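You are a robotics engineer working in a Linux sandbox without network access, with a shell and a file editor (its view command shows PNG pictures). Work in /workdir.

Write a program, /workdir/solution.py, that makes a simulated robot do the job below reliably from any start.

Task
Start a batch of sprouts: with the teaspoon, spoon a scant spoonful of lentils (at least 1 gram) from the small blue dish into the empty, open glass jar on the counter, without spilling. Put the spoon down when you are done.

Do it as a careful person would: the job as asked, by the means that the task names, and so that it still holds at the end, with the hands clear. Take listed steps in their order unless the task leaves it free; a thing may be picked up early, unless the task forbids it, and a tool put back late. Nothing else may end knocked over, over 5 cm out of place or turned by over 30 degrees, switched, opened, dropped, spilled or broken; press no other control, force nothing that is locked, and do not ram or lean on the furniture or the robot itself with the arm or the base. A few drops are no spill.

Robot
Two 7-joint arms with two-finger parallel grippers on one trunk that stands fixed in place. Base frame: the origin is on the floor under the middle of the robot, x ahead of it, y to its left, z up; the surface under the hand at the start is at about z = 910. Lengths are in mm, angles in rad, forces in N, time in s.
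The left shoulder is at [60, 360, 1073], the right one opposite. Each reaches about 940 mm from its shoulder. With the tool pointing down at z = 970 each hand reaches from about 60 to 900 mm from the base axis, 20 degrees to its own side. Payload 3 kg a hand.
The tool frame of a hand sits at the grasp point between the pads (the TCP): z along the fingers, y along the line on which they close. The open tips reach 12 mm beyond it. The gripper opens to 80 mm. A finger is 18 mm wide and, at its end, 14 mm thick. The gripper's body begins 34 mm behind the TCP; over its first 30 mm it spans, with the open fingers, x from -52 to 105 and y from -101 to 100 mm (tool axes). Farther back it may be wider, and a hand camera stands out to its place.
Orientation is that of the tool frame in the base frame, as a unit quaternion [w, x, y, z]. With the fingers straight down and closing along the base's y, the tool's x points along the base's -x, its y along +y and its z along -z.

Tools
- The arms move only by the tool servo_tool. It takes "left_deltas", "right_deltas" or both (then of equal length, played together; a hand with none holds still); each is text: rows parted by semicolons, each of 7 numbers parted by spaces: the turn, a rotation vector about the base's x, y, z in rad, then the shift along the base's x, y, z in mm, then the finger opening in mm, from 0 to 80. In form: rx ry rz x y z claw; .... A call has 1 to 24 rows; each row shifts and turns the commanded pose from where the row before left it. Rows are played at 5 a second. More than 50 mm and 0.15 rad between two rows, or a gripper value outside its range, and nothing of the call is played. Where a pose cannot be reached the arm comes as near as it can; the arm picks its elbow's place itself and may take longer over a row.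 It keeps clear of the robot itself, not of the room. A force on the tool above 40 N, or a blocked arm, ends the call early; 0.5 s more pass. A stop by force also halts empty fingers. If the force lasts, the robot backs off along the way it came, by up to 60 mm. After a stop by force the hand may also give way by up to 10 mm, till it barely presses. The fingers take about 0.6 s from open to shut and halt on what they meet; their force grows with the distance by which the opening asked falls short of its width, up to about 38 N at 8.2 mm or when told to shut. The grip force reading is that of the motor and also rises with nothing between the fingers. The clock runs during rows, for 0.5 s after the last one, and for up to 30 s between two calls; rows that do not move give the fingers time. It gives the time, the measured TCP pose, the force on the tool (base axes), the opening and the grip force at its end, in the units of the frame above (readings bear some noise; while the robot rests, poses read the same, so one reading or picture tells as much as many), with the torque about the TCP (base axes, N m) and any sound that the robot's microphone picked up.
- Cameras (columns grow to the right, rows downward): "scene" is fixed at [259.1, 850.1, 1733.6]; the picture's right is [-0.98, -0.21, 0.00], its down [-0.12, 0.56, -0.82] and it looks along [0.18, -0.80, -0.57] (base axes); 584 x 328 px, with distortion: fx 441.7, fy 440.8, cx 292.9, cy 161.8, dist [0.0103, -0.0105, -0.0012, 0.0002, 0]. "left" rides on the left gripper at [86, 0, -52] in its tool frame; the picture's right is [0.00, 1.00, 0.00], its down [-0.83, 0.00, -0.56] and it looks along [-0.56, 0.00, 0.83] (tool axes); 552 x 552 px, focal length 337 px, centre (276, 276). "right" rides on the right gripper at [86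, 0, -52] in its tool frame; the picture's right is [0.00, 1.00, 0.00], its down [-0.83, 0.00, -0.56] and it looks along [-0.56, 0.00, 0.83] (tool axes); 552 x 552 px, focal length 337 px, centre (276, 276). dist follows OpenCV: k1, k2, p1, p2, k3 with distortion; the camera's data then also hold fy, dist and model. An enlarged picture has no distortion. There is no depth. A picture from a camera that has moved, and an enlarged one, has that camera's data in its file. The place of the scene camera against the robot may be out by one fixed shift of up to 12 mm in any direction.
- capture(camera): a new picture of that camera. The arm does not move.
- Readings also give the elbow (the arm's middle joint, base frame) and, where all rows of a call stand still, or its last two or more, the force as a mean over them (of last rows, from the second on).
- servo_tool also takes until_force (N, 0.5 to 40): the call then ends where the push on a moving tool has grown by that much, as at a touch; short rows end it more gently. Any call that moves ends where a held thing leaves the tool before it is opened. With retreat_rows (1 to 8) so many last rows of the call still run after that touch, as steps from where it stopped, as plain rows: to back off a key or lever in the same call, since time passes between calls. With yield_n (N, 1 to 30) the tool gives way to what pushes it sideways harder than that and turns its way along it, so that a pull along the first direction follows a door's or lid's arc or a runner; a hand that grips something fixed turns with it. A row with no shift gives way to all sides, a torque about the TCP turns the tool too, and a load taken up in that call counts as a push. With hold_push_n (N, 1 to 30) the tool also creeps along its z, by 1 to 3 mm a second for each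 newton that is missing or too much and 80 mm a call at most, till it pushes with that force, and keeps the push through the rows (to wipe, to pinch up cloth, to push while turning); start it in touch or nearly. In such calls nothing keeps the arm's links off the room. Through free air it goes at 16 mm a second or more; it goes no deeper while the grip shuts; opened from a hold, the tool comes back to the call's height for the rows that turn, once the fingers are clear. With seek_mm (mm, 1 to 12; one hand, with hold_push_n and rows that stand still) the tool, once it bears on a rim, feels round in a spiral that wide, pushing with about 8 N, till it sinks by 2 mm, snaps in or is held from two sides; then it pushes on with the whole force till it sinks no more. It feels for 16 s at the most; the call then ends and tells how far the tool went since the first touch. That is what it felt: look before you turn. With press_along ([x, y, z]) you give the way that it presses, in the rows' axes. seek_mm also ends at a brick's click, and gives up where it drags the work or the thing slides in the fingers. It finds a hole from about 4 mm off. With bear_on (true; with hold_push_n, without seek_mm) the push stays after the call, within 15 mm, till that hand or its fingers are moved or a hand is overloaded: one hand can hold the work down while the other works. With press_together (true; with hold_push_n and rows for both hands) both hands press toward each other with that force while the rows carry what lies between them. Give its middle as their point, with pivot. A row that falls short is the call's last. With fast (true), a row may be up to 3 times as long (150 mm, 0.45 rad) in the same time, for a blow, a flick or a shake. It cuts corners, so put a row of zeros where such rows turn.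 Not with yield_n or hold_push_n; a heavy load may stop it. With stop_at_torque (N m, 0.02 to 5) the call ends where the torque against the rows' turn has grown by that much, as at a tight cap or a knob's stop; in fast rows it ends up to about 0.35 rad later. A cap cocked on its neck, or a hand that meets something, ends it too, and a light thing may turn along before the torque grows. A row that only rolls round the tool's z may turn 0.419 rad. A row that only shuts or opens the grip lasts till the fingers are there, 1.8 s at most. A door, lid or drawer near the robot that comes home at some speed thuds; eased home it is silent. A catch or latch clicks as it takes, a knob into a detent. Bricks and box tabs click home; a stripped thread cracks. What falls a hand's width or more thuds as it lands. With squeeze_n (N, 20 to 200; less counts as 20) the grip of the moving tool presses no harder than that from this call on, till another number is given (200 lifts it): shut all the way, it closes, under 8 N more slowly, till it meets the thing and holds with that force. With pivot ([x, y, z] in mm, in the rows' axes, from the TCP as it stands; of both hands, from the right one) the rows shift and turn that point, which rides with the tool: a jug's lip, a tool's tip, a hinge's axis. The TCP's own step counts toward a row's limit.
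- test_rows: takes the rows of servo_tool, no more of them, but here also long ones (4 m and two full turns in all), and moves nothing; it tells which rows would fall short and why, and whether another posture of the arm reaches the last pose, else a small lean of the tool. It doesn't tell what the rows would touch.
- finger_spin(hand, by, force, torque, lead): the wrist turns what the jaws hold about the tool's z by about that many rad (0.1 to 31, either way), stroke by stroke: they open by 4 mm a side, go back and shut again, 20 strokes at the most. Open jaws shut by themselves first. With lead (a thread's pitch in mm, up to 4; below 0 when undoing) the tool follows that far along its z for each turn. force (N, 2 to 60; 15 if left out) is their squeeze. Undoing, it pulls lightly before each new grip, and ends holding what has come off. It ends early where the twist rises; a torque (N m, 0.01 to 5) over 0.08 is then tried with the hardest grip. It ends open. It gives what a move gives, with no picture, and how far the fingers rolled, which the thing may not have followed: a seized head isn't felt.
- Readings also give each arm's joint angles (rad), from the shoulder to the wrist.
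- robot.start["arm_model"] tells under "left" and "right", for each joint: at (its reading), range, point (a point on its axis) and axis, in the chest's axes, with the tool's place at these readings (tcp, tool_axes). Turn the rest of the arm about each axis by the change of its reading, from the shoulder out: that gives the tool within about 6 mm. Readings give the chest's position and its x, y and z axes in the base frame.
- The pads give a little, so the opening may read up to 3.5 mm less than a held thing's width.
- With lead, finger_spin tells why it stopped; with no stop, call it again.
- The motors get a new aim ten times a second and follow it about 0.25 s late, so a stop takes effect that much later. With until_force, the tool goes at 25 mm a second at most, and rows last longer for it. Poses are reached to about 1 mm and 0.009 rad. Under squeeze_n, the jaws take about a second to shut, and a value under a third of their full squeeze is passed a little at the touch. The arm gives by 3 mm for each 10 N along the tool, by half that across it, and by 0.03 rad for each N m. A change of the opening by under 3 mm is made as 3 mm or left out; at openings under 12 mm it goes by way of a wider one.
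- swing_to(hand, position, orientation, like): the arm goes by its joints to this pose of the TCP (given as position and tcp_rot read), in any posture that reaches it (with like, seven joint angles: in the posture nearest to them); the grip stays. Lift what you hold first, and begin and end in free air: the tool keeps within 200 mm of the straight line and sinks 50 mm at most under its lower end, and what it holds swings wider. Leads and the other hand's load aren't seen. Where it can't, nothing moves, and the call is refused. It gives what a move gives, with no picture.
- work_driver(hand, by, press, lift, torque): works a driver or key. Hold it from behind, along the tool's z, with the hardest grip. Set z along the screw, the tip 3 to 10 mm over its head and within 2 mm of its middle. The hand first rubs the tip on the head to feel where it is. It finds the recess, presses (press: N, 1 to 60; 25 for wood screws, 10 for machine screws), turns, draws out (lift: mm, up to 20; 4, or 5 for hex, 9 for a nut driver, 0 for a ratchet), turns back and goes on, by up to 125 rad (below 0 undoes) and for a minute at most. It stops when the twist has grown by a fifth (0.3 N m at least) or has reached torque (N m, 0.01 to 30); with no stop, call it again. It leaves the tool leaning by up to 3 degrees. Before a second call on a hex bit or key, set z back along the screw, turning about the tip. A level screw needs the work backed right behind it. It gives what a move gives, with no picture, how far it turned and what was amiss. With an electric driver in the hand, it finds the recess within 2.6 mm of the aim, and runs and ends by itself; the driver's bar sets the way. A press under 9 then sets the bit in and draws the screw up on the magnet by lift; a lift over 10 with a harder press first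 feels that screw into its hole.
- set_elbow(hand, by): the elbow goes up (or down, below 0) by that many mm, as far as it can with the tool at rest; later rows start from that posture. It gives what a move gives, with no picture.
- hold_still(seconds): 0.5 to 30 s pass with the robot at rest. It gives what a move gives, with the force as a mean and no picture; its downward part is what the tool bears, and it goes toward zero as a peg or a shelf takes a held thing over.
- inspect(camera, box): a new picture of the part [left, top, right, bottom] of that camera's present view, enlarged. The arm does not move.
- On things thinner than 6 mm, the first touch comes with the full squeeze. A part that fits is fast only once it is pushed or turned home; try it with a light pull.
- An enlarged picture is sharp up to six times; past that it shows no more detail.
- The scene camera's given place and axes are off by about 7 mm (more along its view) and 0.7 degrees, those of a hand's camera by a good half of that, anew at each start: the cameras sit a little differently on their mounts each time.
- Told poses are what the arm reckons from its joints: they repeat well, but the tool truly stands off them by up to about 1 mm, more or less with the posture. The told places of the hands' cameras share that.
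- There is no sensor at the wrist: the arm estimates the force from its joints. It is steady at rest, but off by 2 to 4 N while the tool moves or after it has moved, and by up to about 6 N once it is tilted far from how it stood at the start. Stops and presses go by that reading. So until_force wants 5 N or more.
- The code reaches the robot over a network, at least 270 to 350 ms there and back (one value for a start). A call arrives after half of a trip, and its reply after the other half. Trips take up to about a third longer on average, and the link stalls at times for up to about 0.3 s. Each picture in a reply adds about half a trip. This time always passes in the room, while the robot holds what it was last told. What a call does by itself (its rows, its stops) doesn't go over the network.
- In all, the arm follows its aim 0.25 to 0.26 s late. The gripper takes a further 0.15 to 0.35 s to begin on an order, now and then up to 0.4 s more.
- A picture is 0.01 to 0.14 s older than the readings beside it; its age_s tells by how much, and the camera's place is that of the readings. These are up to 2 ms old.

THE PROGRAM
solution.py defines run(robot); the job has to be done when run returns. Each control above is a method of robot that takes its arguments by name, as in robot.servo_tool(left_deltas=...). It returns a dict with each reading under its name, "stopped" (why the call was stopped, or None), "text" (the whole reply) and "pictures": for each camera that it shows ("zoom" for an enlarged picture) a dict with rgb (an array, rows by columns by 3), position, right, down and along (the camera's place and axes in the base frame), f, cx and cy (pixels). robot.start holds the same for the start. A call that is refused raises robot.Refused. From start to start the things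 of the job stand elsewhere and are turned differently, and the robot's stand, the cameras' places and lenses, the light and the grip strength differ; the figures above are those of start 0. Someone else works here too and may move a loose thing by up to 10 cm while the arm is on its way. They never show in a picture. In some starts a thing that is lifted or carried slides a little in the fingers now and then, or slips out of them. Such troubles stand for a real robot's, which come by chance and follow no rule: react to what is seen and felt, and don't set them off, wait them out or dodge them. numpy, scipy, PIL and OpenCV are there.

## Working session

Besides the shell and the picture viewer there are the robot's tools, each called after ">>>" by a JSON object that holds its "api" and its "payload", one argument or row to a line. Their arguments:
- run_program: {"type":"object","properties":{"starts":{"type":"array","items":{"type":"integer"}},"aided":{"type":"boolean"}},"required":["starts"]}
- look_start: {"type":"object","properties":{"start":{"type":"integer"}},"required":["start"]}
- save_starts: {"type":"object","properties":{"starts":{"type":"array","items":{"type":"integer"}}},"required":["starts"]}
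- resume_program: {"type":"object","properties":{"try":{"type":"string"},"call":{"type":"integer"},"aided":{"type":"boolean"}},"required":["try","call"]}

Start 0 reads:
clock: 0.0
left_position: [547.1, 160.6, 1313.6]
left_tcp_rot: [-0.001, 0.0, 1.0, 0.0]
left_ft_force: [0.0, 0.0, 0.0]
left_ft_torque: [0.0, 0.0, 0.0]
left_opening: 80.0
left_grasp_force: 0.1
left_joint angles: [0.286, -0.047, 0.098, 1.497, 0.005, 1.693, 0.386]
left_elbow: [122.0, 332.9, 1393.0]
right_position: [431.9, -286.0, 1309.4]
right_tcp_rot: [0.003, 0.001, 1.0, 0.002]
right_ft_force: [0.0, 0.0, 0.0]
right_ft_torque: [0.0, 0.0, 0.0]
right_opening: 80.0
right_grasp_force: 0.1
right_joint angles: [0.089, -0.511, 0.073, 1.963, 0.038, 1.681, 0.161]
right_elbow: [-22.9, -361.0, 1388.9]
chest position: [0.1, 0.0, 1073.0]
chest axes: [[1.0, 0.0, 0.0], [0.0, 1.0, 0.0], [0.0, 0.0, 1.0]]
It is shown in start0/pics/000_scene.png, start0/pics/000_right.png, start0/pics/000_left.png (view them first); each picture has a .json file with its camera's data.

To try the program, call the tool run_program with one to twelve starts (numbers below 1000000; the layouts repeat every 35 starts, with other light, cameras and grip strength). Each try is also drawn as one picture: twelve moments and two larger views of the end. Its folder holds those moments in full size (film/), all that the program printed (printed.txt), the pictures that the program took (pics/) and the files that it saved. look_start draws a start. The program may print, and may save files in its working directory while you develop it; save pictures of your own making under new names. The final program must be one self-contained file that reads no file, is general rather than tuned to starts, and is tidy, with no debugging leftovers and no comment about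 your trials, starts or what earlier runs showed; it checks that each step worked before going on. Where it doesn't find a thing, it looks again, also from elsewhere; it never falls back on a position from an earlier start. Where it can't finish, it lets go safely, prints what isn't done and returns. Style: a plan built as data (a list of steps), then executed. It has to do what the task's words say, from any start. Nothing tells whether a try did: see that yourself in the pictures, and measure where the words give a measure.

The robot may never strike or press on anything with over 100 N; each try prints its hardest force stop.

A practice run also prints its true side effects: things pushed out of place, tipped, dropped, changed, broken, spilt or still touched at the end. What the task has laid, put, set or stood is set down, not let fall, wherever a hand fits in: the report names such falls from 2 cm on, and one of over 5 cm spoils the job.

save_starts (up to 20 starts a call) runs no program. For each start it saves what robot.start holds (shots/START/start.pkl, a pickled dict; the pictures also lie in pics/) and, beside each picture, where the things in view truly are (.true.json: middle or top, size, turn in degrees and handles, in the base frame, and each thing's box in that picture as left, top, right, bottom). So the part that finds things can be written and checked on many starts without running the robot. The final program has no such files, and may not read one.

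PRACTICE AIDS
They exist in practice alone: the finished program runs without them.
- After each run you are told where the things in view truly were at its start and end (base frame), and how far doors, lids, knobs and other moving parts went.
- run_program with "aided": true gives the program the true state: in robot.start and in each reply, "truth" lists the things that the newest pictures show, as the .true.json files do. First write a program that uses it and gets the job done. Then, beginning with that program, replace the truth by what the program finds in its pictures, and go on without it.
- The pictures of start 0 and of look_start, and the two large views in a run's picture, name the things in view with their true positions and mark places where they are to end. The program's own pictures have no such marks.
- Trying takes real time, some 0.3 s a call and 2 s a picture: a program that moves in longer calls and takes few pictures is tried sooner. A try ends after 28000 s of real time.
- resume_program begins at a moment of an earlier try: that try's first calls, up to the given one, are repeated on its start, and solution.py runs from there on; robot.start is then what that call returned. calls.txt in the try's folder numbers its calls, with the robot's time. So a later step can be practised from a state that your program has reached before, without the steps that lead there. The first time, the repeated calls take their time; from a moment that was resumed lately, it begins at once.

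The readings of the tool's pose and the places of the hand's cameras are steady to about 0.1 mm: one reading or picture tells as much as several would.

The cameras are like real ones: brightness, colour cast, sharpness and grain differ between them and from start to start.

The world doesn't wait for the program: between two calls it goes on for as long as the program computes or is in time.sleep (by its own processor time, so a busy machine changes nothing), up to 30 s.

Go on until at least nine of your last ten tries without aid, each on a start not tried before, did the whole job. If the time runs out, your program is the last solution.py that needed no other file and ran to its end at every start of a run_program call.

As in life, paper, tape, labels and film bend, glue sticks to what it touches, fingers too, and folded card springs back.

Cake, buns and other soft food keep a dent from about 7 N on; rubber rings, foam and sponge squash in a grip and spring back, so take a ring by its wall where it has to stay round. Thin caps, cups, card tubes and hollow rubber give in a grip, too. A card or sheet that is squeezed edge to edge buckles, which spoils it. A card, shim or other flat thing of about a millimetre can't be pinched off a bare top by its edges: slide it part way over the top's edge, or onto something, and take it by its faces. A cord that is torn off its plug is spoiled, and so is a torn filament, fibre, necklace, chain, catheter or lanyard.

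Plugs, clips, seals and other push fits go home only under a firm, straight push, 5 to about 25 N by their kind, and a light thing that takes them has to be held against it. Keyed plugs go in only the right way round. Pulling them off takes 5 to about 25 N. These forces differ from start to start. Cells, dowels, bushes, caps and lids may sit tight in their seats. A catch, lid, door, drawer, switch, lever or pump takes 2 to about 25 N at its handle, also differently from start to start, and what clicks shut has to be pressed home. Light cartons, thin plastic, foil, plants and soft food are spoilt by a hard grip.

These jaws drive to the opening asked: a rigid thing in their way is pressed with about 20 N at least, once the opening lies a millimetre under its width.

```bash
cd /workdir; ls -laR . | head -50; cat start0/pics/*.json; nproc; free -g; python3 -V
```

```text
.:
total 16
drwxr-xr-x  4 agent agent 4096 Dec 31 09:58 .
drwxr-xr-x 22 root  root  4096 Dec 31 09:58 ..
drwxr-xr-x  2 agent agent 4096 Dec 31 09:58 pics
drwxr-xr-x  3 agent agent 4096 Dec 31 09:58 start0

./pics:
total 8
drwxr-xr-x 2 agent agent 4096 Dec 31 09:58 .
drwxr-xr-x 4 agent agent 4096 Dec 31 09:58 ..

./start0:
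total 12
drwxr-xr-x 3 agent agent 4096 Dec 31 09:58 .
drwxr-xr-x 4 agent agent 4096 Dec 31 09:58 ..
drwxr-xr-x 2 agent agent 4096 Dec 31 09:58 pics

./start0/pics:
total 1124
drwxr-xr-x 2 agent agent   4096 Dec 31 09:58 .
drwxr-xr-x 3 agent agent   4096 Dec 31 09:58 ..
-rw-r--r-- 1 agent agent    194 Jan  1  1970 000_left.json
-rw-r--r-- 1 agent agent 395623 Jan  1  1970 000_left.png
-rw-r--r-- 1 agent agent    193 Jan  1  1970 000_right.json
-rw-r--r-- 1 agent agent 453592 Jan  1  1970 000_right.png
-rw-r--r-- 1 agent agent    272 Jan  1  1970 000_scene.json
-rw-r--r-- 1 agent agent 275264 Jan  1  1970 000_scene.png
{"position": [460.3, 161.8, 1367.5], "right": [-0.0006, 1.0, -0.002], "down": [0.8284, 0.0016, 0.5601], "along": [0.5601, -0.0014, -0.8284], "f": 336.6, "cx": 276.0, "cy": 276.0, "age_s": 0.031}{"position": [345.4, -285.3, 1360.2], "right": [0.0021, 1.0, 0.0015], "down": [0.8236, -0.0026, 0.5671], "along": [0.5671, 0.0001, -0.8236], "f": 336.6, "cx": 276.0, "cy": 276.0, "age_s": 0.03}{"position": [259.1, 850.1, 1733.6], "right": [-0.977, -0.213, 0.0], "down": [-0.1212, 0.556, -0.8223], "along": [0.1752, -0.8034, -0.569], "f": 441.7, "cx": 292.9, "cy": 161.8, "fy": 440.8, "dist": [0.0103, -0.0105, -0.0012, 0.0002, 0], "model": "radial", "age_s": 0.034}2
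               total        used        free      shared  buff/cache   available
Mem:               3           0           3           0           0           3
Swap:              0           0           0
Python 3.13.15
```

View /workdir/start0/pics/000_scene.png

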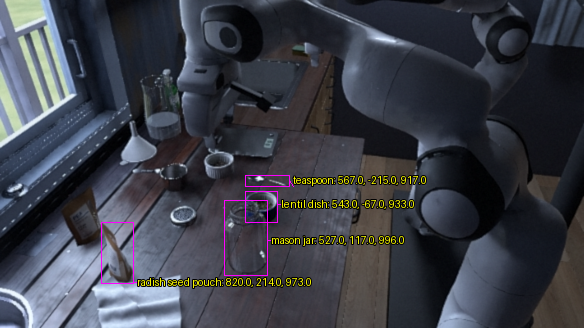

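View /workdir/start0/pics/000_right.png

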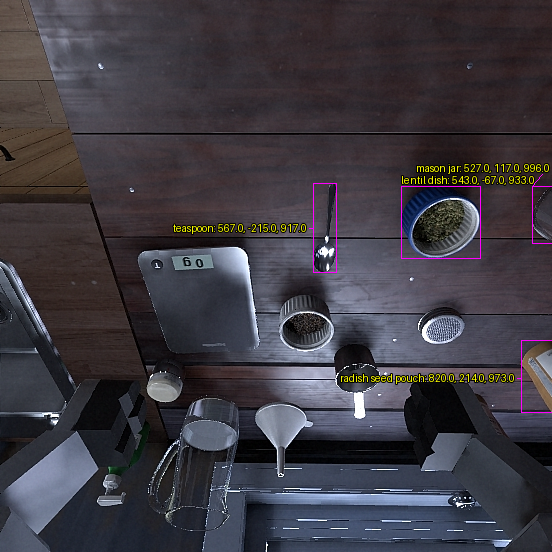

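View /workdir/start0/pics/000_left.png

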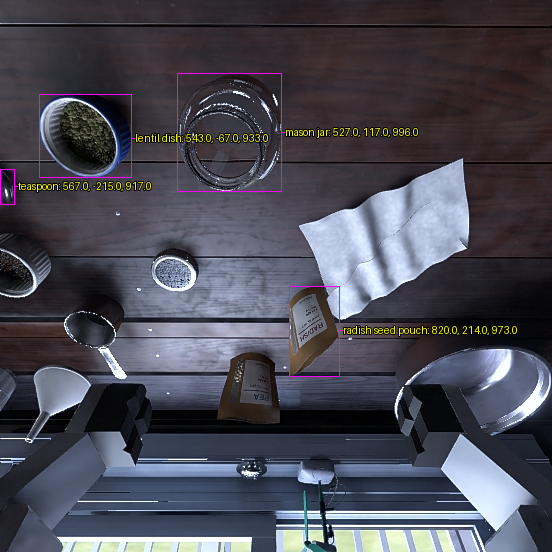

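>>> {"api": "save_starts", "payload": {
  "starts": [0,1,2,3,4,5,6,7,8,9,10,11,12,13,14,15,16,17,18,19]
}}

```text
shots/0: start.pkl, pics/000_scene.true.json, pics/000_right.true.json, pics/000_left.true.json
shots/1: start.pkl, pics/000_scene.true.json, pics/000_right.true.json, pics/000_left.true.json
shots/2: start.pkl, pics/000_scene.true.json, pics/000_right.true.json, pics/000_left.true.json
shots/3: start.pkl, pics/000_scene.true.json, pics/000_right.true.json, pics/000_left.true.json
shots/4: start.pkl, pics/000_scene.true.json, pics/000_right.true.json, pics/000_left.true.json
shots/5: start.pkl, pics/000_scene.true.json, pics/000_right.true.json, pics/000_left.true.json
shots/6: start.pkl, pics/000_scene.true.json, pics/000_right.true.json, pics/000_left.true.json
shots/7: start.pkl, pics/000_scene.true.json, pics/000_right.true.json, pics/000_left.true.json
shots/8: start.pkl, pics/000_scene.true.json, pics/000_right.true.json, pics/000_left.true.json
shots/9: start.pkl, pics/000_scene.true.json, pics/000_right.true.json, pics/000_left.true.json
shots/10: start.pkl, pics/000_scene.true.json, pics/000_right.true.json, pics/000_left.true.json
shots/11: start.pkl, pics/000_scene.true.json, pics/000_right.true.json, pics/000_left.true.json
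shots/12: start.pkl, pics/000_scene.true.json, pics/000_right.true.json, pics/000_left.true.json
shots/13: start.pkl, pics/000_scene.true.json, pics/000_right.true.json, pics/000_left.true.json
shots/14: start.pkl, pics/000_scene.true.json, pics/000_right.true.json, pics/000_left.true.json
shots/15: start.pkl, pics/000_scene.true.json, pics/000_right.true.json, pics/000_left.true.json
shots/16: start.pkl, pics/000_scene.true.json, pics/000_right.true.json, pics/000_left.true.json
shots/17: start.pkl, pics/000_scene.true.json, pics/000_right.true.json, pics/000_left.true.json
shots/18: start.pkl, pics/000_scene.true.json, pics/000_right.true.json, pics/000_left.true.json
shots/19: start.pkl, pics/000_scene.true.json, pics/000_right.true.json, pics/000_left.true.json
```

```bash
cd /workdir; ls shots/0 shots/0/pics; cat shots/0/pics/*.true.json; python3 -c "
import pickle
d=pickle.load(open('shots/0/start.pkl','rb'))
for k,v in d.items():
    if k=='pictures':
        for c,p in v.items(): print(c,{a:(b if a!='rgb' else b.shape) for a,b in p.items()})
    else: print(k,':',v)
"; pip list 2>/dev/null
```

```text
shots/0:
pics
start.pkl

shots/0/pics:
000_left.json
000_left.png
000_left.true.json
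000_right.json
000_right.png
000_right.true.json
000_scene.json
000_scene.png
000_scene.true.json
{"time_s": 0.0, "things": [{"name": "teaspoon", "centre": [567.0, -215.0, 917.0], "size": [140.0, 34.0, 14.0], "yaw": -2.0, "tilt": 0, "foot_top_z": [910.0, 924.0], "handles": [[547.0, -214.0, 919.0]], "box": [0, 169, 14, 204]}, {"name": "lentil dish", "centre": [543.0, -67.0, 933.0], "size": [90.0, 88.0, 46.0], "yaw": 4.0, "tilt": 0, "foot_top_z": [910.0, 956.0], "box": [39, 94, 131, 177]}, {"name": "mason jar", "centre": [527.0, 117.0, 996.0], "size": [98.0, 98.0, 172.0], "yaw": 62.0, "tilt": 0, "foot_top_z": [910.0, 1082.0], "box": [177, 73, 281, 191]}, {"name": "radish seed pouch", "centre": [820.0, 214.0, 973.0], "corners": [[857.0, 186.0, 1016.0], [784.0, 243.0, 1028.0], [784.0, 243.0, 1016.0], [857.0, 185.0, 1038.0]], "top_z": 1041.0, "box": [289, 286, 339, 376]}]}{"time_s": 0.0, "things": [{"name": "teaspoon", "centre": [567.0, -215.0, 917.0], "size": [140.0, 34.0, 14.0], "yaw": -2.0, "tilt": 0, "foot_top_z": [910.0, 924.0], "handles": [[547.0, -214.0, 919.0]], "box": [313, 183, 336, 272]}, {"name": "lentil dish", "centre": [543.0, -67.0, 933.0], "size": [90.0, 88.0, 46.0], "yaw": 4.0, "tilt": 0, "foot_top_z": [910.0, 956.0], "box": [401, 186, 480, 258]}, {"name": "mason jar", "centre": [527.0, 117.0, 996.0], "size": [98.0, 98.0, 172.0], "yaw": 62.0, "tilt": 0, "foot_top_z": [910.0, 1082.0], "box": [532, 186, 552, 243]}, {"name": "radish seed pouch", "centre": [820.0, 214.0, 973.0], "corners": [[857.0, 186.0, 1016.0], [784.0, 243.0, 1028.0], [784.0, 243.0, 1016.0], [857.0, 185.0, 1038.0]], "top_z": 1041.0, "box": [521, 340, 552, 412]}]}{"time_s": 0.0, "things": [{"name": "teaspoon", "centre": [567.0, -215.0, 917.0], "size": [140.0, 34.0, 14.0], "yaw": -2.0, "tilt": 0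, "foot_top_z": [910.0, 924.0], "handles": [[547.0, -214.0, 919.0]], "box": [245, 175, 289, 186]}, {"name": "lentil dish", "centre": [543.0, -67.0, 933.0], "size": [90.0, 88.0, 46.0], "yaw": 4.0, "tilt": 0, "foot_top_z": [910.0, 956.0], "box": [245, 191, 277, 222]}, {"name": "mason jar", "centre": [527.0, 117.0, 996.0], "size": [98.0, 98.0, 172.0], "yaw": 62.0, "tilt": 0, "foot_top_z": [910.0, 1082.0], "box": [224, 200, 267, 275]}, {"name": "radish seed pouch", "centre": [820.0, 214.0, 973.0], "corners": [[857.0, 186.0, 1016.0], [784.0, 243.0, 1028.0], [784.0, 243.0, 1016.0], [857.0, 185.0, 1038.0]], "top_z": 1041.0, "box": [101, 222, 133, 283]}]}stopped : None
text : clock: 0.0
left_position: [547.1, 160.6, 1313.6]
left_tcp_rot: [-0.001, 0.0, 1.0, 0.0]
left_ft_force: [0.0, 0.0, 0.0]
left_ft_torque: [0.0, 0.0, 0.0]
left_opening: 80.0
left_grasp_force: 0.1
left_joint angles: [0.286, -0.047, 0.098, 1.497, 0.005, 1.693, 0.386]
left_elbow: [122.0, 332.9, 1393.0]
right_position: [431.9, -286.0, 1309.4]
right_tcp_rot: [0.003, 0.001, 1.0, 0.002]
right_ft_force: [0.0, 0.0, 0.0]
right_ft_torque: [0.0, 0.0, 0.0]
right_opening: 80.0
right_grasp_force: 0.1
right_joint angles: [0.089, -0.511, 0.073, 1.963, 0.038, 1.681, 0.161]
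right_elbow: [-22.9, -361.0, 1388.9]
chest position: [0.1, 0.0, 1073.0]
chest axes: [[1.0, 0.0, 0.0], [0.0, 1.0, 0.0], [0.0, 0.0, 1.0]]
clock : 0.0
left_position : [547.1, 160.6, 1313.6]
left_tcp_rot : [-0.001, 0.0, 1.0, 0.0]
left_ft_force : [0.0, 0.0, 0.0]
left_ft_torque : [0.0, 0.0, 0.0]
left_opening : 80.0
left_grasp_force : 0.1
left_joint angles : [0.286, -0.047, 0.098, 1.497, 0.005, 1.693, 0.386]
left_elbow : [122.0, 332.9, 1393.0]
right_position : [431.9, -286.0, 1309.4]
right_tcp_rot : [0.003, 0.001, 1.0, 0.002]
right_ft_force : [0.0, 0.0, 0.0]
right_ft_torque : [0.0, 0.0, 0.0]
right_opening : 80.0
right_grasp_force : 0.1
right_joint angles : [0.089, -0.511, 0.073, 1.963, 0.038, 1.681, 0.161]
right_elbow : [-22.9, -361.0, 1388.9]
chest position : [0.1, 0.0, 1073.0]
chest axes : [[1.0, 0.0, 0.0], [0.0, 1.0, 0.0], [0.0, 0.0, 1.0]]
scene {'position': array([ 259.1,  850.1, 1733.6]), 'right': array([-0.977, -0.213,  0.   ]), 'down': array([-0.1212,  0.556 , -0.8223]), 'along': array([ 0.1752, -0.8034, -0.569 ]), 'f': 441.7, 'cx': 292.9, 'cy': 161.8, 'fy': 440.8, 'dist': array([ 0.0103, -0.0105, -0.0012,  0.0002,  0.    ]), 'model': 'radial', 'age_s': 0.034, 'rgb': (328, 584, 3)}
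right {'position': array([ 345.4, -285.3, 1360.2]), 'right': array([0.0021, 1.    , 0.0015]), 'down': array([ 0.8236, -0.0026,  0.5671]), 'along': array([ 5.671e-01,  1.000e-04, -8.236e-01]), 'f': 336.6, 'cx': 276.0, 'cy': 276.0, 'age_s': 0.03, 'rgb': (552, 552, 3)}
left {'position': array([ 460.3,  161.8, 1367.5]), 'right': array([-6.e-04,  1.e+00, -2.e-03]), 'down': array([0.8284, 0.0016, 0.5601]), 'along': array([ 0.5601, -0.0014, -0.8284]), 'f': 336.6, 'cx': 276.0, 'cy': 276.0, 'age_s': 0.031, 'rgb': (552, 552, 3)}
arm_model : {'left': {'at': [0.28588, -0.04782, 0.09826, 1.49767, 0.00611, 1.69262, 0.38485], 'range': [[-2.86234, 2.86234], [-1.72788, 1.72788], [-2.86234, 2.86234], [0.10472, 3.03687], [-2.86234, 2.86234], [-0.57596, 3.12414], [-3.64774, 2.07694]], 'point': [[60.0, 360.0, 0.0], [60.0, 360.0, 0.0], [45.5, 364.3, 315.6], [121.9, 333.4, 319.6], [465.9, 193.8, 447.7], [465.9, 193.8, 447.7], [547.3, 160.7, 340.6]], 'axis': [[0.0, 0.0, -1.0], [0.2819, 0.9594, 0.0], [0.0459, -0.0135, -0.9989], [0.3745, 0.9272, 0.0047], [-0.9203, 0.3723, -0.1204], [0.3752, 0.9269, -0.0014], [0.0016, 0.0008, 1.0]], 'slides': [False, False, False, False, False, False, False], 'tcp': [547.2, 160.6, 240.6], 'tool_axes': [[-1.0, -0.0003, 0.0016], [-0.0003, 1.0, -0.0008], [-0.0016, -0.0008, -1.0]]}, 'right': {'at': [0.08919, -0.51156, 0.0733, 1.96367, 0.03752, 1.68075, 0.15987], 'range': [[-2.86234, 2.86234], [-1.72788, 1.72788], [-2.86234, 2.86234], [0.10472, 3.03687], [-2.86234, 2.86234], [-0.57596, 3.12414], [-3.64774, 2.07694]], 'point': [[60.0, -360.0, 0.0], [60.0, -360.0, 0.0], [-94.1, -373.8, 275.6], [-23.1, -361.4, 315.8], [343.5, -300.2, 442.7], [343.5, -300.2, 442.7], [431.2, -286.1, 336.4]], 'axis': [[0.0, 0.0, 1.0], [-0.089, 0.996, 0.0], [-0.4875, -0.0436, 0.872], [-0.1523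, 0.9877, -0.0358], [0.9809, 0.1555, 0.1172], [-0.1568, 0.9876, 0.0015], [0.0072, 0.0026, -1.0]], 'slides': [False, False, False, False, False, False, False], 'tcp': [431.9, -285.9, 236.4], 'tool_axes': [[-1.0, 0.0025, -0.0072], [0.0025, 1.0, 0.0027], [0.0072, 0.0026, -1.0]]}}
```

>>> {"api": "save_starts", "payload": {
  "starts": [20,21,22,23,24,25,26,27,28,29,30,31,32,33,34,35,36,37,38,39]
}}

```text
shots/20: start.pkl, pics/000_scene.true.json, pics/000_right.true.json, pics/000_left.true.json
shots/21: start.pkl, pics/000_scene.true.json, pics/000_right.true.json, pics/000_left.true.json
shots/22: start.pkl, pics/000_scene.true.json, pics/000_right.true.json, pics/000_left.true.json
shots/23: start.pkl, pics/000_scene.true.json, pics/000_right.true.json, pics/000_left.true.json
shots/24: start.pkl, pics/000_scene.true.json, pics/000_right.true.json, pics/000_left.true.json
shots/25: start.pkl, pics/000_scene.true.json, pics/000_right.true.json, pics/000_left.true.json
shots/26: start.pkl, pics/000_scene.true.json, pics/000_right.true.json, pics/000_left.true.json
shots/27: start.pkl, pics/000_scene.true.json, pics/000_right.true.json, pics/000_left.true.json
shots/28: start.pkl, pics/000_scene.true.json, pics/000_right.true.json, pics/000_left.true.json
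shots/29: start.pkl, pics/000_scene.true.json, pics/000_right.true.json, pics/000_left.true.json
shots/30: start.pkl, pics/000_scene.true.json, pics/000_right.true.json, pics/000_left.true.json
shots/31: start.pkl, pics/000_scene.true.json, pics/000_right.true.json, pics/000_left.true.json
shots/32: start.pkl, pics/000_scene.true.json, pics/000_right.true.json, pics/000_left.true.json
shots/33: start.pkl, pics/000_scene.true.json, pics/000_right.true.json, pics/000_left.true.json
shots/34: start.pkl, pics/000_scene.true.json, pics/000_right.true.json, pics/000_left.true.json
shots/35: start.pkl, pics/000_scene.true.json, pics/000_right.true.json, pics/000_left.true.json
shots/36: start.pkl, pics/000_scene.true.json, pics/000_right.true.json, pics/000_left.true.json
shots/37: start.pkl, pics/000_scene.true.json, pics/000_right.true.json, pics/000_left.true.json
shots/38: start.pkl, pics/000_scene.true.json, pics/000_right.true.json, pics/000_left.true.json
shots/39: start.pkl, pics/000_scene.true.json, pics/000_right.true.json, pics/000_left.true.json
```

```bash
cd /workdir; mkdir -p dev; cat > dev/common.py <<'E'
import pickle, json, glob, numpy as np
def load(s):
    d=pickle.load(open(f'/workdir/shots/{s}/start.pkl','rb'))
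    T={}
    for f in glob.glob(f'/workdir/shots/{s}/pics/*.true.json'):
        for t in json.load(open(f))['things']:
            T.setdefault(t['name'],dict(t,boxes={}))['boxes'][f.split('_')[-1].split('.')[0]]=t['box']
    return d,T
E
cd dev; python3 -c "
from common import *
for s in range(40):
    d,T=load(s)
    print(s,'L',d['left_position'],'R',d['right_position'],d['chest position'], [k for k in T if k not in ('teaspoon','lentil dish','mason jar')])
    for k in ('teaspoon','lentil dish','mason jar'):
        t=T.get(k)
        if t: print('    ',k,t['centre'],t['size'],t['yaw'],t['foot_top_z'],t.get('handles'),list(t['boxes']))
"; python3 -c "
import cv2,scipy,numpy;print(cv2.__version__,scipy.__version__,numpy.__version__)
import importlib
for m in 'torch sklearn skimage matplotlib mujoco numba jax'.split():
    try: importlib.import_module(m);print(m)
    except Exception as e: pass
"; which gcc g++ cc
```

```text
0 L [547.1, 160.6, 1313.6] R [431.9, -286.0, 1309.4] [0.1, 0.0, 1073.0] ['radish seed pouch']
     teaspoon [567.0, -215.0, 917.0] [140.0, 34.0, 14.0] -2.0 [910.0, 924.0] [[547.0, -214.0, 919.0]] ['scene', 'right', 'left']
     lentil dish [543.0, -67.0, 933.0] [90.0, 88.0, 46.0] 4.0 [910.0, 956.0] None ['scene', 'right', 'left']
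     mason jar [527.0, 117.0, 996.0] [98.0, 98.0, 172.0] 62.0 [910.0, 1082.0] None ['scene', 'right', 'left']
4.12.0 1.16.1 2.3.5
mujocoTraceback (most recent call last):
  File "<string>", line 4, in <module>
    d,T=load(s)
        ~~~~^^^
  File "/workdir/dev/common.py", line 7, in load
    T.setdefault(t['name'],dict(t,boxes={}))['boxes'][f.split('_')[-1].split('.')[0]]=t['box']
                                                                                      ~^^^^^^^
KeyError: 'box'
which: no gcc in (/usr/local/sbin:/usr/local/bin:/usr/sbin:/usr/bin:/sbin:/bin)
which: no g++ in (/usr/local/sbin:/usr/local/bin:/usr/sbin:/usr/bin:/sbin:/bin)
which: no cc in (/usr/local/sbin:/usr/local/bin:/usr/sbin:/usr/bin:/sbin:/bin)
```

```bash
cd /workdir/dev; sed -i "s/=t\['box'\]/=t.get('box')/" common.py; python3 -c "
from common import *
for s in range(40):
    d,T=load(s)
    print(s,'L',d['left_position'],'R',d['right_position'],d['chest position'][2], [k for k in T if k not in ('teaspoon','lentil dish','mason jar','radish seed pouch')])
    o=''
    for k in ('teaspoon','lentil dish','mason jar'):
        t=T.get(k)
        I=lambda v:[int(a) for a in v]
        if t: o+=f'  {k[:3]} {I(t[\"centre\"])} {I(t[\"size\"])}'+(f' yaw {t[\"yaw\"]} h{I(t[\"handles\"][0])}' if k=='teaspoon' else '')
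    print(o)
"; cat ../shots/1/pics/000_scene.true.json
```

```text
0 L [547.1, 160.6, 1313.6] R [431.9, -286.0, 1309.4] 1073.0 []
  tea [567, -215, 917] [140, 34, 14] yaw -2.0 h[547, -214, 919]  len [543, -67, 933] [90, 88, 46]  mas [527, 117, 996] [98, 98, 172]
1 L [549.8, 235.3, 1255.2] R [543.5, -236.3, 1267.2] 1072.9 ['kitchen scale tare button', 'radish seed dish', 'kitchen scale', 'rag']
  tea [584, -150, 917] [140, 34, 14] yaw -54.0 h[572, -134, 919]  len [657, 6, 933] [90, 88, 46]  mas [619, 136, 996] [98, 98, 172]
2 L [469.0, 123.0, 1313.5] R [517.2, -276.0, 1288.7] 1073.0 ['kitchen scale tare button', 'radish seed dish']
  tea [649, -191, 917] [140, 34, 14] yaw -49.0 h[636, -176, 919]  len [600, -31, 933] [90, 88, 46]  mas [578, 108, 996] [98, 98, 172]
3 L [576.3, 324.7, 1213.8] R [554.1, -170.8, 1307.3] 1073.0 ['rag']
  tea [678, -78, 917] [140, 34, 14] yaw 50.0 h[665, -93, 919]  len [694, 75, 933] [90, 88, 46]  mas [637, 196, 996] [98, 98, 172]
4 L [561.3, 309.8, 1288.1] R [612.4, -294.9, 1215.4] 1072.7 ['kitchen scale tare button', 'kitchen scale', 'radish seed dish', 'dial', 'kitchen timer', 'rag']
  tea [580, -90, 917] [140, 34, 14] yaw 0.0 h[560, -90, 919]  len [632, -5, 933] [90, 88, 46]  mas [585, 157, 996] [98, 98, 172]
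5 L [531.6, 235.0, 1268.6] R [615.4, -241.8, 1273.4] 1072.9 ['radish seed dish', 'kitchen scale tare button', 'kitchen scale', 'rag']
  tea [580, -140, 917] [140, 34, 14] yaw 0.0 h[560, -140, 919]  len [584, -36, 933] [90, 88, 46]  mas [565, 139, 996] [98, 98, 172]
6 L [622.7, 246.5, 1237.7] R [537.8, -164.8, 1227.8] 1072.8 ['rag', 'radish seed dish', 'mesh lid', 'kitchen scale tare button', 'kitchen scale']
  tea [580, -140, 917] [140, 34, 14] yaw 0.0 h[560, -140, 919]  len [579, 19, 933] [90, 88, 46]  mas [628, 151, 996] [98, 98, 172]
7 L [494.4, 243.1, 1320.4] R [492.0, -189.4, 1314.1] 1072.9 []
  tea [629, -118, 917] [140, 34, 14] yaw 23.0 h[611, -126, 919]  len [620, 0, 933] [90, 88, 46]  mas [568, 131, 996] [98, 98, 172]
8 L [571.0, 275.6, 1266.2] R [518.0, -186.1, 1232.6] 1073.0 ['kitchen scale tare button', 'radish seed dish', 'rag']
  tea [729, -129, 917] [140, 34, 14] yaw -96.0 h[731, -109, 919]  len [632, -44, 933] [90, 88, 46]  mas [661, 117, 996] [98, 98, 172]
9 L [603.1, 334.6, 1223.3] R [552.2, -237.5, 1306.2] 1073.1 ['rag', 'kitchen scale tare button']
  tea [630, -90, 917] [140, 34, 14] yaw 0.0 h[610, -90, 919]  len [619, 32, 933] [90, 88, 46]  mas [637, 194, 996] [98, 98, 172]
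10 L [631.5, 260.1, 1245.3] R [493.5, -278.0, 1271.7] 1073.1 ['rag', 'kitchen scale tare button', 'mesh lid']
  tea [641, -170, 917] [140, 34, 14] yaw 152.0 h[659, -179, 919]  len [656, -35, 933] [90, 88, 46]  mas [629, 83, 996] [98, 98, 172]
11 L [465.4, 137.3, 1278.3] R [582.9, -385.8, 1301.4] 1073.1 ['kitchen scale tare button', 'kitchen scale', 'radish seed dish']
  tea [530, -190, 917] [140, 34, 14] yaw 0.0 h[510, -190, 919]  len [576, -109, 933] [90, 88, 46]  mas [528, 120, 996] [98, 98, 172]
12 L [513.4, 144.4, 1299.6] R [578.3, -211.0, 1286.6] 1073.0 ['radish seed dish']
  tea [657, -158, 917] [140, 34, 14] yaw -100.0 h[661, -138, 919]  len [684, -11, 933] [90, 88, 46]  mas [716, 123, 996] [98, 98, 172]
13 L [489.9, 165.2, 1284.3] R [572.5, -261.0, 1288.5] 1072.9 ['radish seed dish', 'kitchen scale', 'kitchen scale tare button']
  tea [600, -200, 917] [140, 34, 14] yaw -129.0 h[613, -185, 919]  len [562, -58, 933] [90, 88, 46]  mas [586, 94, 996] [98, 98, 172]
14 L [597.7, 194.4, 1237.5] R [592.6, -239.1, 1220.4] 1073.1 ['radish seed dish', 'kitchen scale', 'rag', 'kitchen scale tare button', 'measuring cup', 'mesh lid']
  tea [539, -156, 917] [140, 34, 14] yaw 8.0 h[519, -159, 919]  len [606, -28, 933] [90, 88, 46]  mas [608, 106, 996] [98, 98, 172]
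15 L [616.0, 261.5, 1280.4] R [534.1, -276.4, 1288.0] 1072.9 ['kitchen scale tare button', 'rag']
  tea [641, -152, 917] [140, 34, 14] yaw -8.0 h[621, -149, 919]  len [715, -48, 933] [90, 88, 46]  mas [650, 157, 996] [98, 98, 172]
16 L [478.0, 197.6, 1242.8] R [585.6, -196.5, 1312.6] 1073.0 ['radish seed dish']
  tea [649, -160, 917] [140, 34, 14] yaw -134.0 h[663, -146, 919]  len [630, -20, 933] [90, 88, 46]  mas [603, 169, 996] [98, 98, 172]
17 L [591.0, 165.7, 1273.7] R [488.7, -271.4, 1257.6] 1072.9 ['kitchen scale tare button', 'rag', 'mesh lid', 'radish seed dish', 'kitchen scale']
  tea [621, -186, 917] [140, 34, 14] yaw -77.0 h[616, -167, 919]  len [631, -27, 933] [90, 88, 46]  mas [652, 120, 996] [98, 98, 172]
18 L [555.5, 224.7, 1289.2] R [508.2, -306.6, 1225.7] 1073.0 ['kitchen scale tare button', 'kitchen scale', 'radish seed dish', 'rag']
  tea [580, -190, 917] [140, 34, 14] yaw 0.0 h[560, -190, 919]  len [607, -73, 933] [90, 88, 46]  mas [594, 93, 996] [98, 98, 172]
19 L [571.6, 244.6, 1222.1] R [493.3, -222.1, 1217.2] 1073.3 ['kitchen scale tare button', 'kitchen scale', 'mesh lid', 'radish seed dish', 'rag']
  tea [577, -123, 917] [140, 34, 14] yaw 18.0 h[558, -129, 919]  len [621, 50, 933] [90, 88, 46]  mas [520, 199, 996] [98, 98, 172]
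20 L [558.7, 261.2, 1304.0] R [577.2, -311.3, 1216.4] 1073.1 ['kitchen scale tare button', 'kitchen scale', 'radish seed dish']
  tea [621, -174, 917] [140, 34, 14] yaw 171.0 h[641, -177, 919]  len [610, -16, 933] [90, 88, 46]  mas [579, 170, 996] [98, 98, 172]
21 L [553.9, 208.3, 1257.4] R [494.7, -193.6, 1309.3] 1072.9 ['mesh lid']
  tea [628, -103, 917] [140, 34, 14] yaw -3.0 h[608, -102, 919]  len [637, -6, 933] [90, 88, 46]  mas [674, 186, 996] [98, 98, 172]
22 L [461.5, 292.4, 1286.0] R [465.1, -138.1, 1271.0] 1072.9 ['radish seed dish', 'kitchen scale tare button']
  tea [530, -90, 917] [140, 34, 14] yaw 0.0 h[510, -90, 919]  len [619, 5, 933] [90, 88, 46]  mas [541, 196, 996] [98, 98, 172]
23 L [517.8, 288.9, 1221.0] R [551.1, -205.2, 1281.0] 1073.1 ['rag', 'radish seed dish', 'kitchen scale tare button', 'kitchen scale']
  tea [610, -161, 917] [140, 34, 14] yaw 70.0 h[603, -180, 919]  len [625, 37, 933] [90, 88, 46]  mas [606, 167, 996] [98, 98, 172]
24 L [602.3, 267.7, 1298.1] R [633.3, -206.8, 1261.8] 1073.0 ['kitchen scale tare button', 'kitchen scale', 'radish seed dish']
  tea [633, -135, 917] [140, 34, 14] yaw 50.0 h[620, -150, 919]  len [728, 16, 933] [90, 88, 46]  mas [644, 155, 996] [98, 98, 172]
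25 L [486.9, 237.5, 1302.3] R [575.7, -220.0, 1283.7] 1072.9 ['radish seed dish', 'kitchen scale', 'kitchen scale tare button']
  tea [544, -169, 917] [140, 34, 14] yaw 40.0 h[529, -182, 919]  len [592, -31, 933] [90, 88, 46]  mas [609, 123, 996] [98, 98, 172]
26 L [483.9, 230.0, 1243.7] R [498.1, -196.0, 1235.4] 1073.0 ['kitchen scale tare button', 'kitchen scale', 'radish seed dish']
  tea [614, -70, 917] [140, 34, 14] yaw -13.0 h[595, -65, 919]  len [664, 50, 933] [90, 88, 46]  mas [572, 193, 996] [98, 98, 172]
27 L [461.7, 149.0, 1275.0] R [598.8, -231.7, 1285.7] 1072.9 ['radish seed dish', 'kitchen scale tare button', 'kitchen scale']
  tea [588, -169, 917] [140, 34, 14] yaw -11.0 h[568, -165, 919]  len [567, -41, 933] [90, 88, 46]  mas [634, 117, 996] [98, 98, 172]
28 L [571.7, 214.8, 1240.2] R [489.4, -225.5, 1230.2] 1073.0 ['rag', 'radish seed dish', 'kitchen scale tare button', 'kitchen scale', 'mesh lid']
  tea [535, -200, 917] [140, 34, 14] yaw -29.0 h[517, -190, 919]  len [531, -71, 933] [90, 88, 46]  mas [523, 93, 996] [98, 98, 172]
29 L [513.8, 303.3, 1289.4] R [610.9, -252.8, 1271.4] 1072.8 ['radish seed dish', 'kitchen scale', 'kitchen scale tare button', 'rag', 'measuring cup']
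  tea [538, -80, 917] [140, 34, 14] yaw 1.0 h[518, -81, 919]  len [563, 30, 933] [90, 88, 46]  mas [570, 160, 996] [98, 98, 172]
30 L [453.6, 171.9, 1276.2] R [524.6, -298.3, 1277.2] 1073.1 ['kitchen scale tare button', 'radish seed dish', 'kitchen scale']
  tea [583, -213, 917] [140, 34, 14] yaw -15.0 h[564, -208, 919]  len [616, -20, 933] [90, 88, 46]  mas [595, 111, 996] [98, 98, 172]
31 L [522.1, 217.1, 1277.7] R [581.6, -337.6, 1303.6] 1073.0 ['kitchen scale tare button', 'kitchen scale', 'radish seed dish']
  tea [590, -185, 917] [140, 34, 14] yaw 67.0 h[582, -204, 919]  len [620, -50, 933] [90, 88, 46]  mas [632, 79, 996] [98, 98, 172]
32 L [464.7, 139.3, 1277.1] R [450.5, -179.2, 1290.5] 1072.9 []
  tea [604, -163, 917] [140, 34, 14] yaw -137.0 h[619, -149, 919]  len [583, -34, 933] [90, 88, 46]  mas [587, 183, 996] [98, 98, 172]
33 L [563.7, 257.2, 1213.3] R [587.7, -205.3, 1300.7] 1073.0 ['rag', 'mesh lid', 'kitchen scale tare button', 'kitchen scale', 'radish seed dish']
  tea [580, -90, 917] [140, 34, 14] yaw 0.0 h[560, -90, 919]  len [655, 10, 933] [90, 88, 46]  mas [666, 212, 996] [98, 98, 172]
34 L [537.5, 199.6, 1302.2] R [453.3, -174.4, 1309.2] 1073.0 []
  tea [611, -164, 917] [140, 34, 14] yaw 41.0 h[596, -177, 919]  len [652, -5, 933] [90, 88, 46]  mas [610, 135, 996] [98, 98, 172]
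35 L [547.2, 128.1, 1230.9] R [462.5, -285.0, 1261.7] 1073.0 ['mesh lid', 'kitchen scale tare button', 'rag', 'radish seed dish', 'kitchen scale']
  tea [567, -215, 917] [140, 34, 14] yaw -2.0 h[547, -214, 919]  len [543, -67, 933] [90, 88, 46]  mas [527, 117, 996] [98, 98, 172]
36 L [543.0, 207.4, 1255.9] R [496.8, -249.2, 1236.0] 1073.0 ['kitchen scale tare button', 'kitchen scale', 'radish seed dish', 'rag', 'mesh lid']
  tea [584, -150, 917] [140, 34, 14] yaw -54.0 h[572, -134, 919]  len [657, 6, 933] [90, 88, 46]  mas [619, 136, 996] [98, 98, 172]
37 L [457.1, 162.1, 1309.5] R [587.3, -288.1, 1293.1] 1072.9 ['kitchen scale tare button', 'radish seed dish', 'kitchen scale']
  tea [649, -191, 917] [140, 34, 14] yaw -49.0 h[636, -176, 919]  len [600, -31, 933] [90, 88, 46]  mas [578, 108, 996] [98, 98, 172]
38 L [588.8, 264.2, 1299.1] R [519.7, -153.4, 1275.6] 1073.0 []
  tea [678, -78, 917] [140, 34, 14] yaw 50.0 h[665, -93, 919]  len [694, 75, 933] [90, 88, 46]  mas [637, 196, 996] [98, 98, 172]
39 L [596.8, 325.2, 1222.8] R [500.8, -154.3, 1295.4] 1073.1 ['rag', 'mesh lid']
  tea [580, -90, 917] [140, 34, 14] yaw 0.0 h[560, -90, 919]  len [632, -5, 933] [90, 88, 46]  mas [585, 157, 996] [98, 98, 172]
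{"time_s": 0.0, "things": [{"name": "teaspoon", "centre": [584.0, -150.0, 917.0], "size": [140.0, 34.0, 14.0], "yaw": -54.0, "tilt": 0, "foot_top_z": [910.0, 924.0], "handles": [[572.0, -134.0, 919.0]], "box": [214, 198, 277, 218]}, {"name": "lentil dish", "centre": [657.0, 6.0, 933.0], "size": [90.0, 88.0, 46.0], "yaw": 19.0, "tilt": 0, "foot_top_z": [910.0, 956.0], "box": [239, 252, 288, 305]}, {"name": "mason jar", "centre": [619.0, 136.0, 996.0], "size": [98.0, 98.0, 172.0], "yaw": 12.0, "tilt": 0, "foot_top_z": [910.0, 1082.0], "box": [299, 265, 360, 329]}, {"name": "kitchen scale tare button", "centre": [668.0, -421.0, 929.0], "handles": [[668.0, -421.0, 931.0]], "moves": "slides", "axis": [0.0, 0.0, -1.0], "now": -0.0, "shut_open": [0.0, 2.0], "box": [142, 149, 150, 155]}, {"name": "radish seed dish", "centre": [780.0, -190.0, 933.0], "size": [90.0, 88.0, 46.0], "yaw": -90.0, "tilt": 0, "foot_top_z": [910.0, 956.0], "box": [127, 221, 178, 271]}, {"name": "kitchen scale", "centre": [750.0, -360.0, 919.0], "size": [170.0, 220.0, 18.0], "yaw": -86.0, "tilt": 0, "foot_top_z": [910.0, 928.0], "box": [65, 143, 188, 241]}, {"name": "rag", "centre": [768.0, 382.0, 915.0], "corners": [[906.0, 330.0, 912.0], [758.0, 504.0, 917.0], [625.0, 459.0, 911.0], [724.0, 245.0, 911.0]], "top_z": 929.0, "own_corners": [[625.0, 459.0, 911.0], [724.0, 245.0, 911.0], [875.0, 289.0, 924.0], [686.0, 431.0, 914.0]], "lies_open": 0.61}, {"name": "radish seed pouch", "centre": [870.0, 264.0, 973.0], "corners": [[908.0, 236.0, 1016.0], [834.0, 293.0, 1028.0], [834.0, 293.0, 1016.0], [907.0, 235.0, 1038.0]], "top_z": 1041.0}]}
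```

```bash
cd /workdir/dev; cat >> common.py <<'E'
import cv2
def montage(ims,cols,path,scale=1.0,labels=None):
    ims=[np.ascontiguousarray(i) for i in ims]
    if scale!=1: ims=[cv2.resize(i,None,fx=scale,fy=scale,interpolation=cv2.INTER_AREA if scale<1 else cv2.INTER_CUBIC) for i in ims]
    h=max(i.shape[0] for i in ims); w=max(i.shape[1] for i in ims)
    rows=(len(ims)+cols-1)//cols
    M=np.zeros((rows*h,cols*w,3),np.uint8)
    for k,i in enumerate(ims):
        if i.ndim==2: i=np.dstack([i]*3)
        y,x=(k//cols)*h,(k%cols)*w
        M[y:y+i.shape[0],x:x+i.shape[1]]=i
        if labels: cv2.putText(M,str(labels[k]),(x+3,y+16),0,0.5,(255,255,0),1)
    cv2.imwrite(path,M[...,::-1])
E
python3 -c "
from common import *
S=range(1,13)
montage([load(s)[0]['pictures']['right']['rgb'] for s in S],4,'/tmp/m1.png',0.8,list(S))
montage([load(s)[0]['pictures']['scene']['rgb'] for s in S],3,'/tmp/m2.png',1,list(S))
for s in range(12):
    p=load(s)[0]['pictures']
    print(s,[(c,p[c]['rgb'].shape,p[c]['f'],p[c]['cx'],p[c].get('dist')) for c in ('left','right')],p['scene']['position'])
"; python3 -c "import mujoco;print(mujoco.__version__)"
```

```text
0 [('left', (552, 552, 3), 336.6, 276.0, None), ('right', (552, 552, 3), 336.6, 276.0, None)] [ 259.1  850.1 1733.6]
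1 [('left', (552, 552, 3), 336.6, 276.0, None), ('right', (552, 552, 3), 336.6, 276.0, None)] [ 834.8  309.7 1728.9]
2 [('left', (552, 552, 3), 336.6, 276.0, None), ('right', (552, 552, 3), 336.6, 276.0, None)] [1038.9 -542.1 1990.4]
3 [('left', (552, 552, 3), 336.6, 276.0, None), ('right', (552, 552, 3), 336.6, 276.0, None)] [1097.5  -48.2 1671.3]
4 [('left', (552, 552, 3), 336.6, 276.0, None), ('right', (552, 552, 3), 336.6, 276.0, None)] [1037.5 -185.4 1663.4]
5 [('left', (552, 552, 3), 336.6, 276.0, None), ('right', (552, 552, 3), 336.6, 276.0, None)] [1057.7  -99.6 1582. ]
6 [('left', (552, 552, 3), 336.6, 276.0, None), ('right', (552, 552, 3), 336.6, 276.0, None)] [1056.6  103.8 1626.4]
7 [('left', (552, 552, 3), 336.6, 276.0, None), ('right', (552, 552, 3), 336.6, 276.0, None)] [1097.4   43.  1613.5]
8 [('left', (552, 552, 3), 336.6, 276.0, None), ('right', (552, 552, 3), 336.6, 276.0, None)] [1081.  -172.  1691.4]
9 [('left', (552, 552, 3), 336.6, 276.0, None), ('right', (552, 552, 3), 336.6, 276.0, None)] [ 963.6 -106.8 1746. ]
10 [('left', (552, 552, 3), 336.6, 276.0, None), ('right', (552, 552, 3), 336.6, 276.0, None)] [ 985.5   88.2 1741.9]
11 [('left', (552, 552, 3), 336.6, 276.0, None), ('right', (552, 552, 3), 336.6, 276.0, None)] [ 982.2 -190.9 1701.6]
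3.10.0
```

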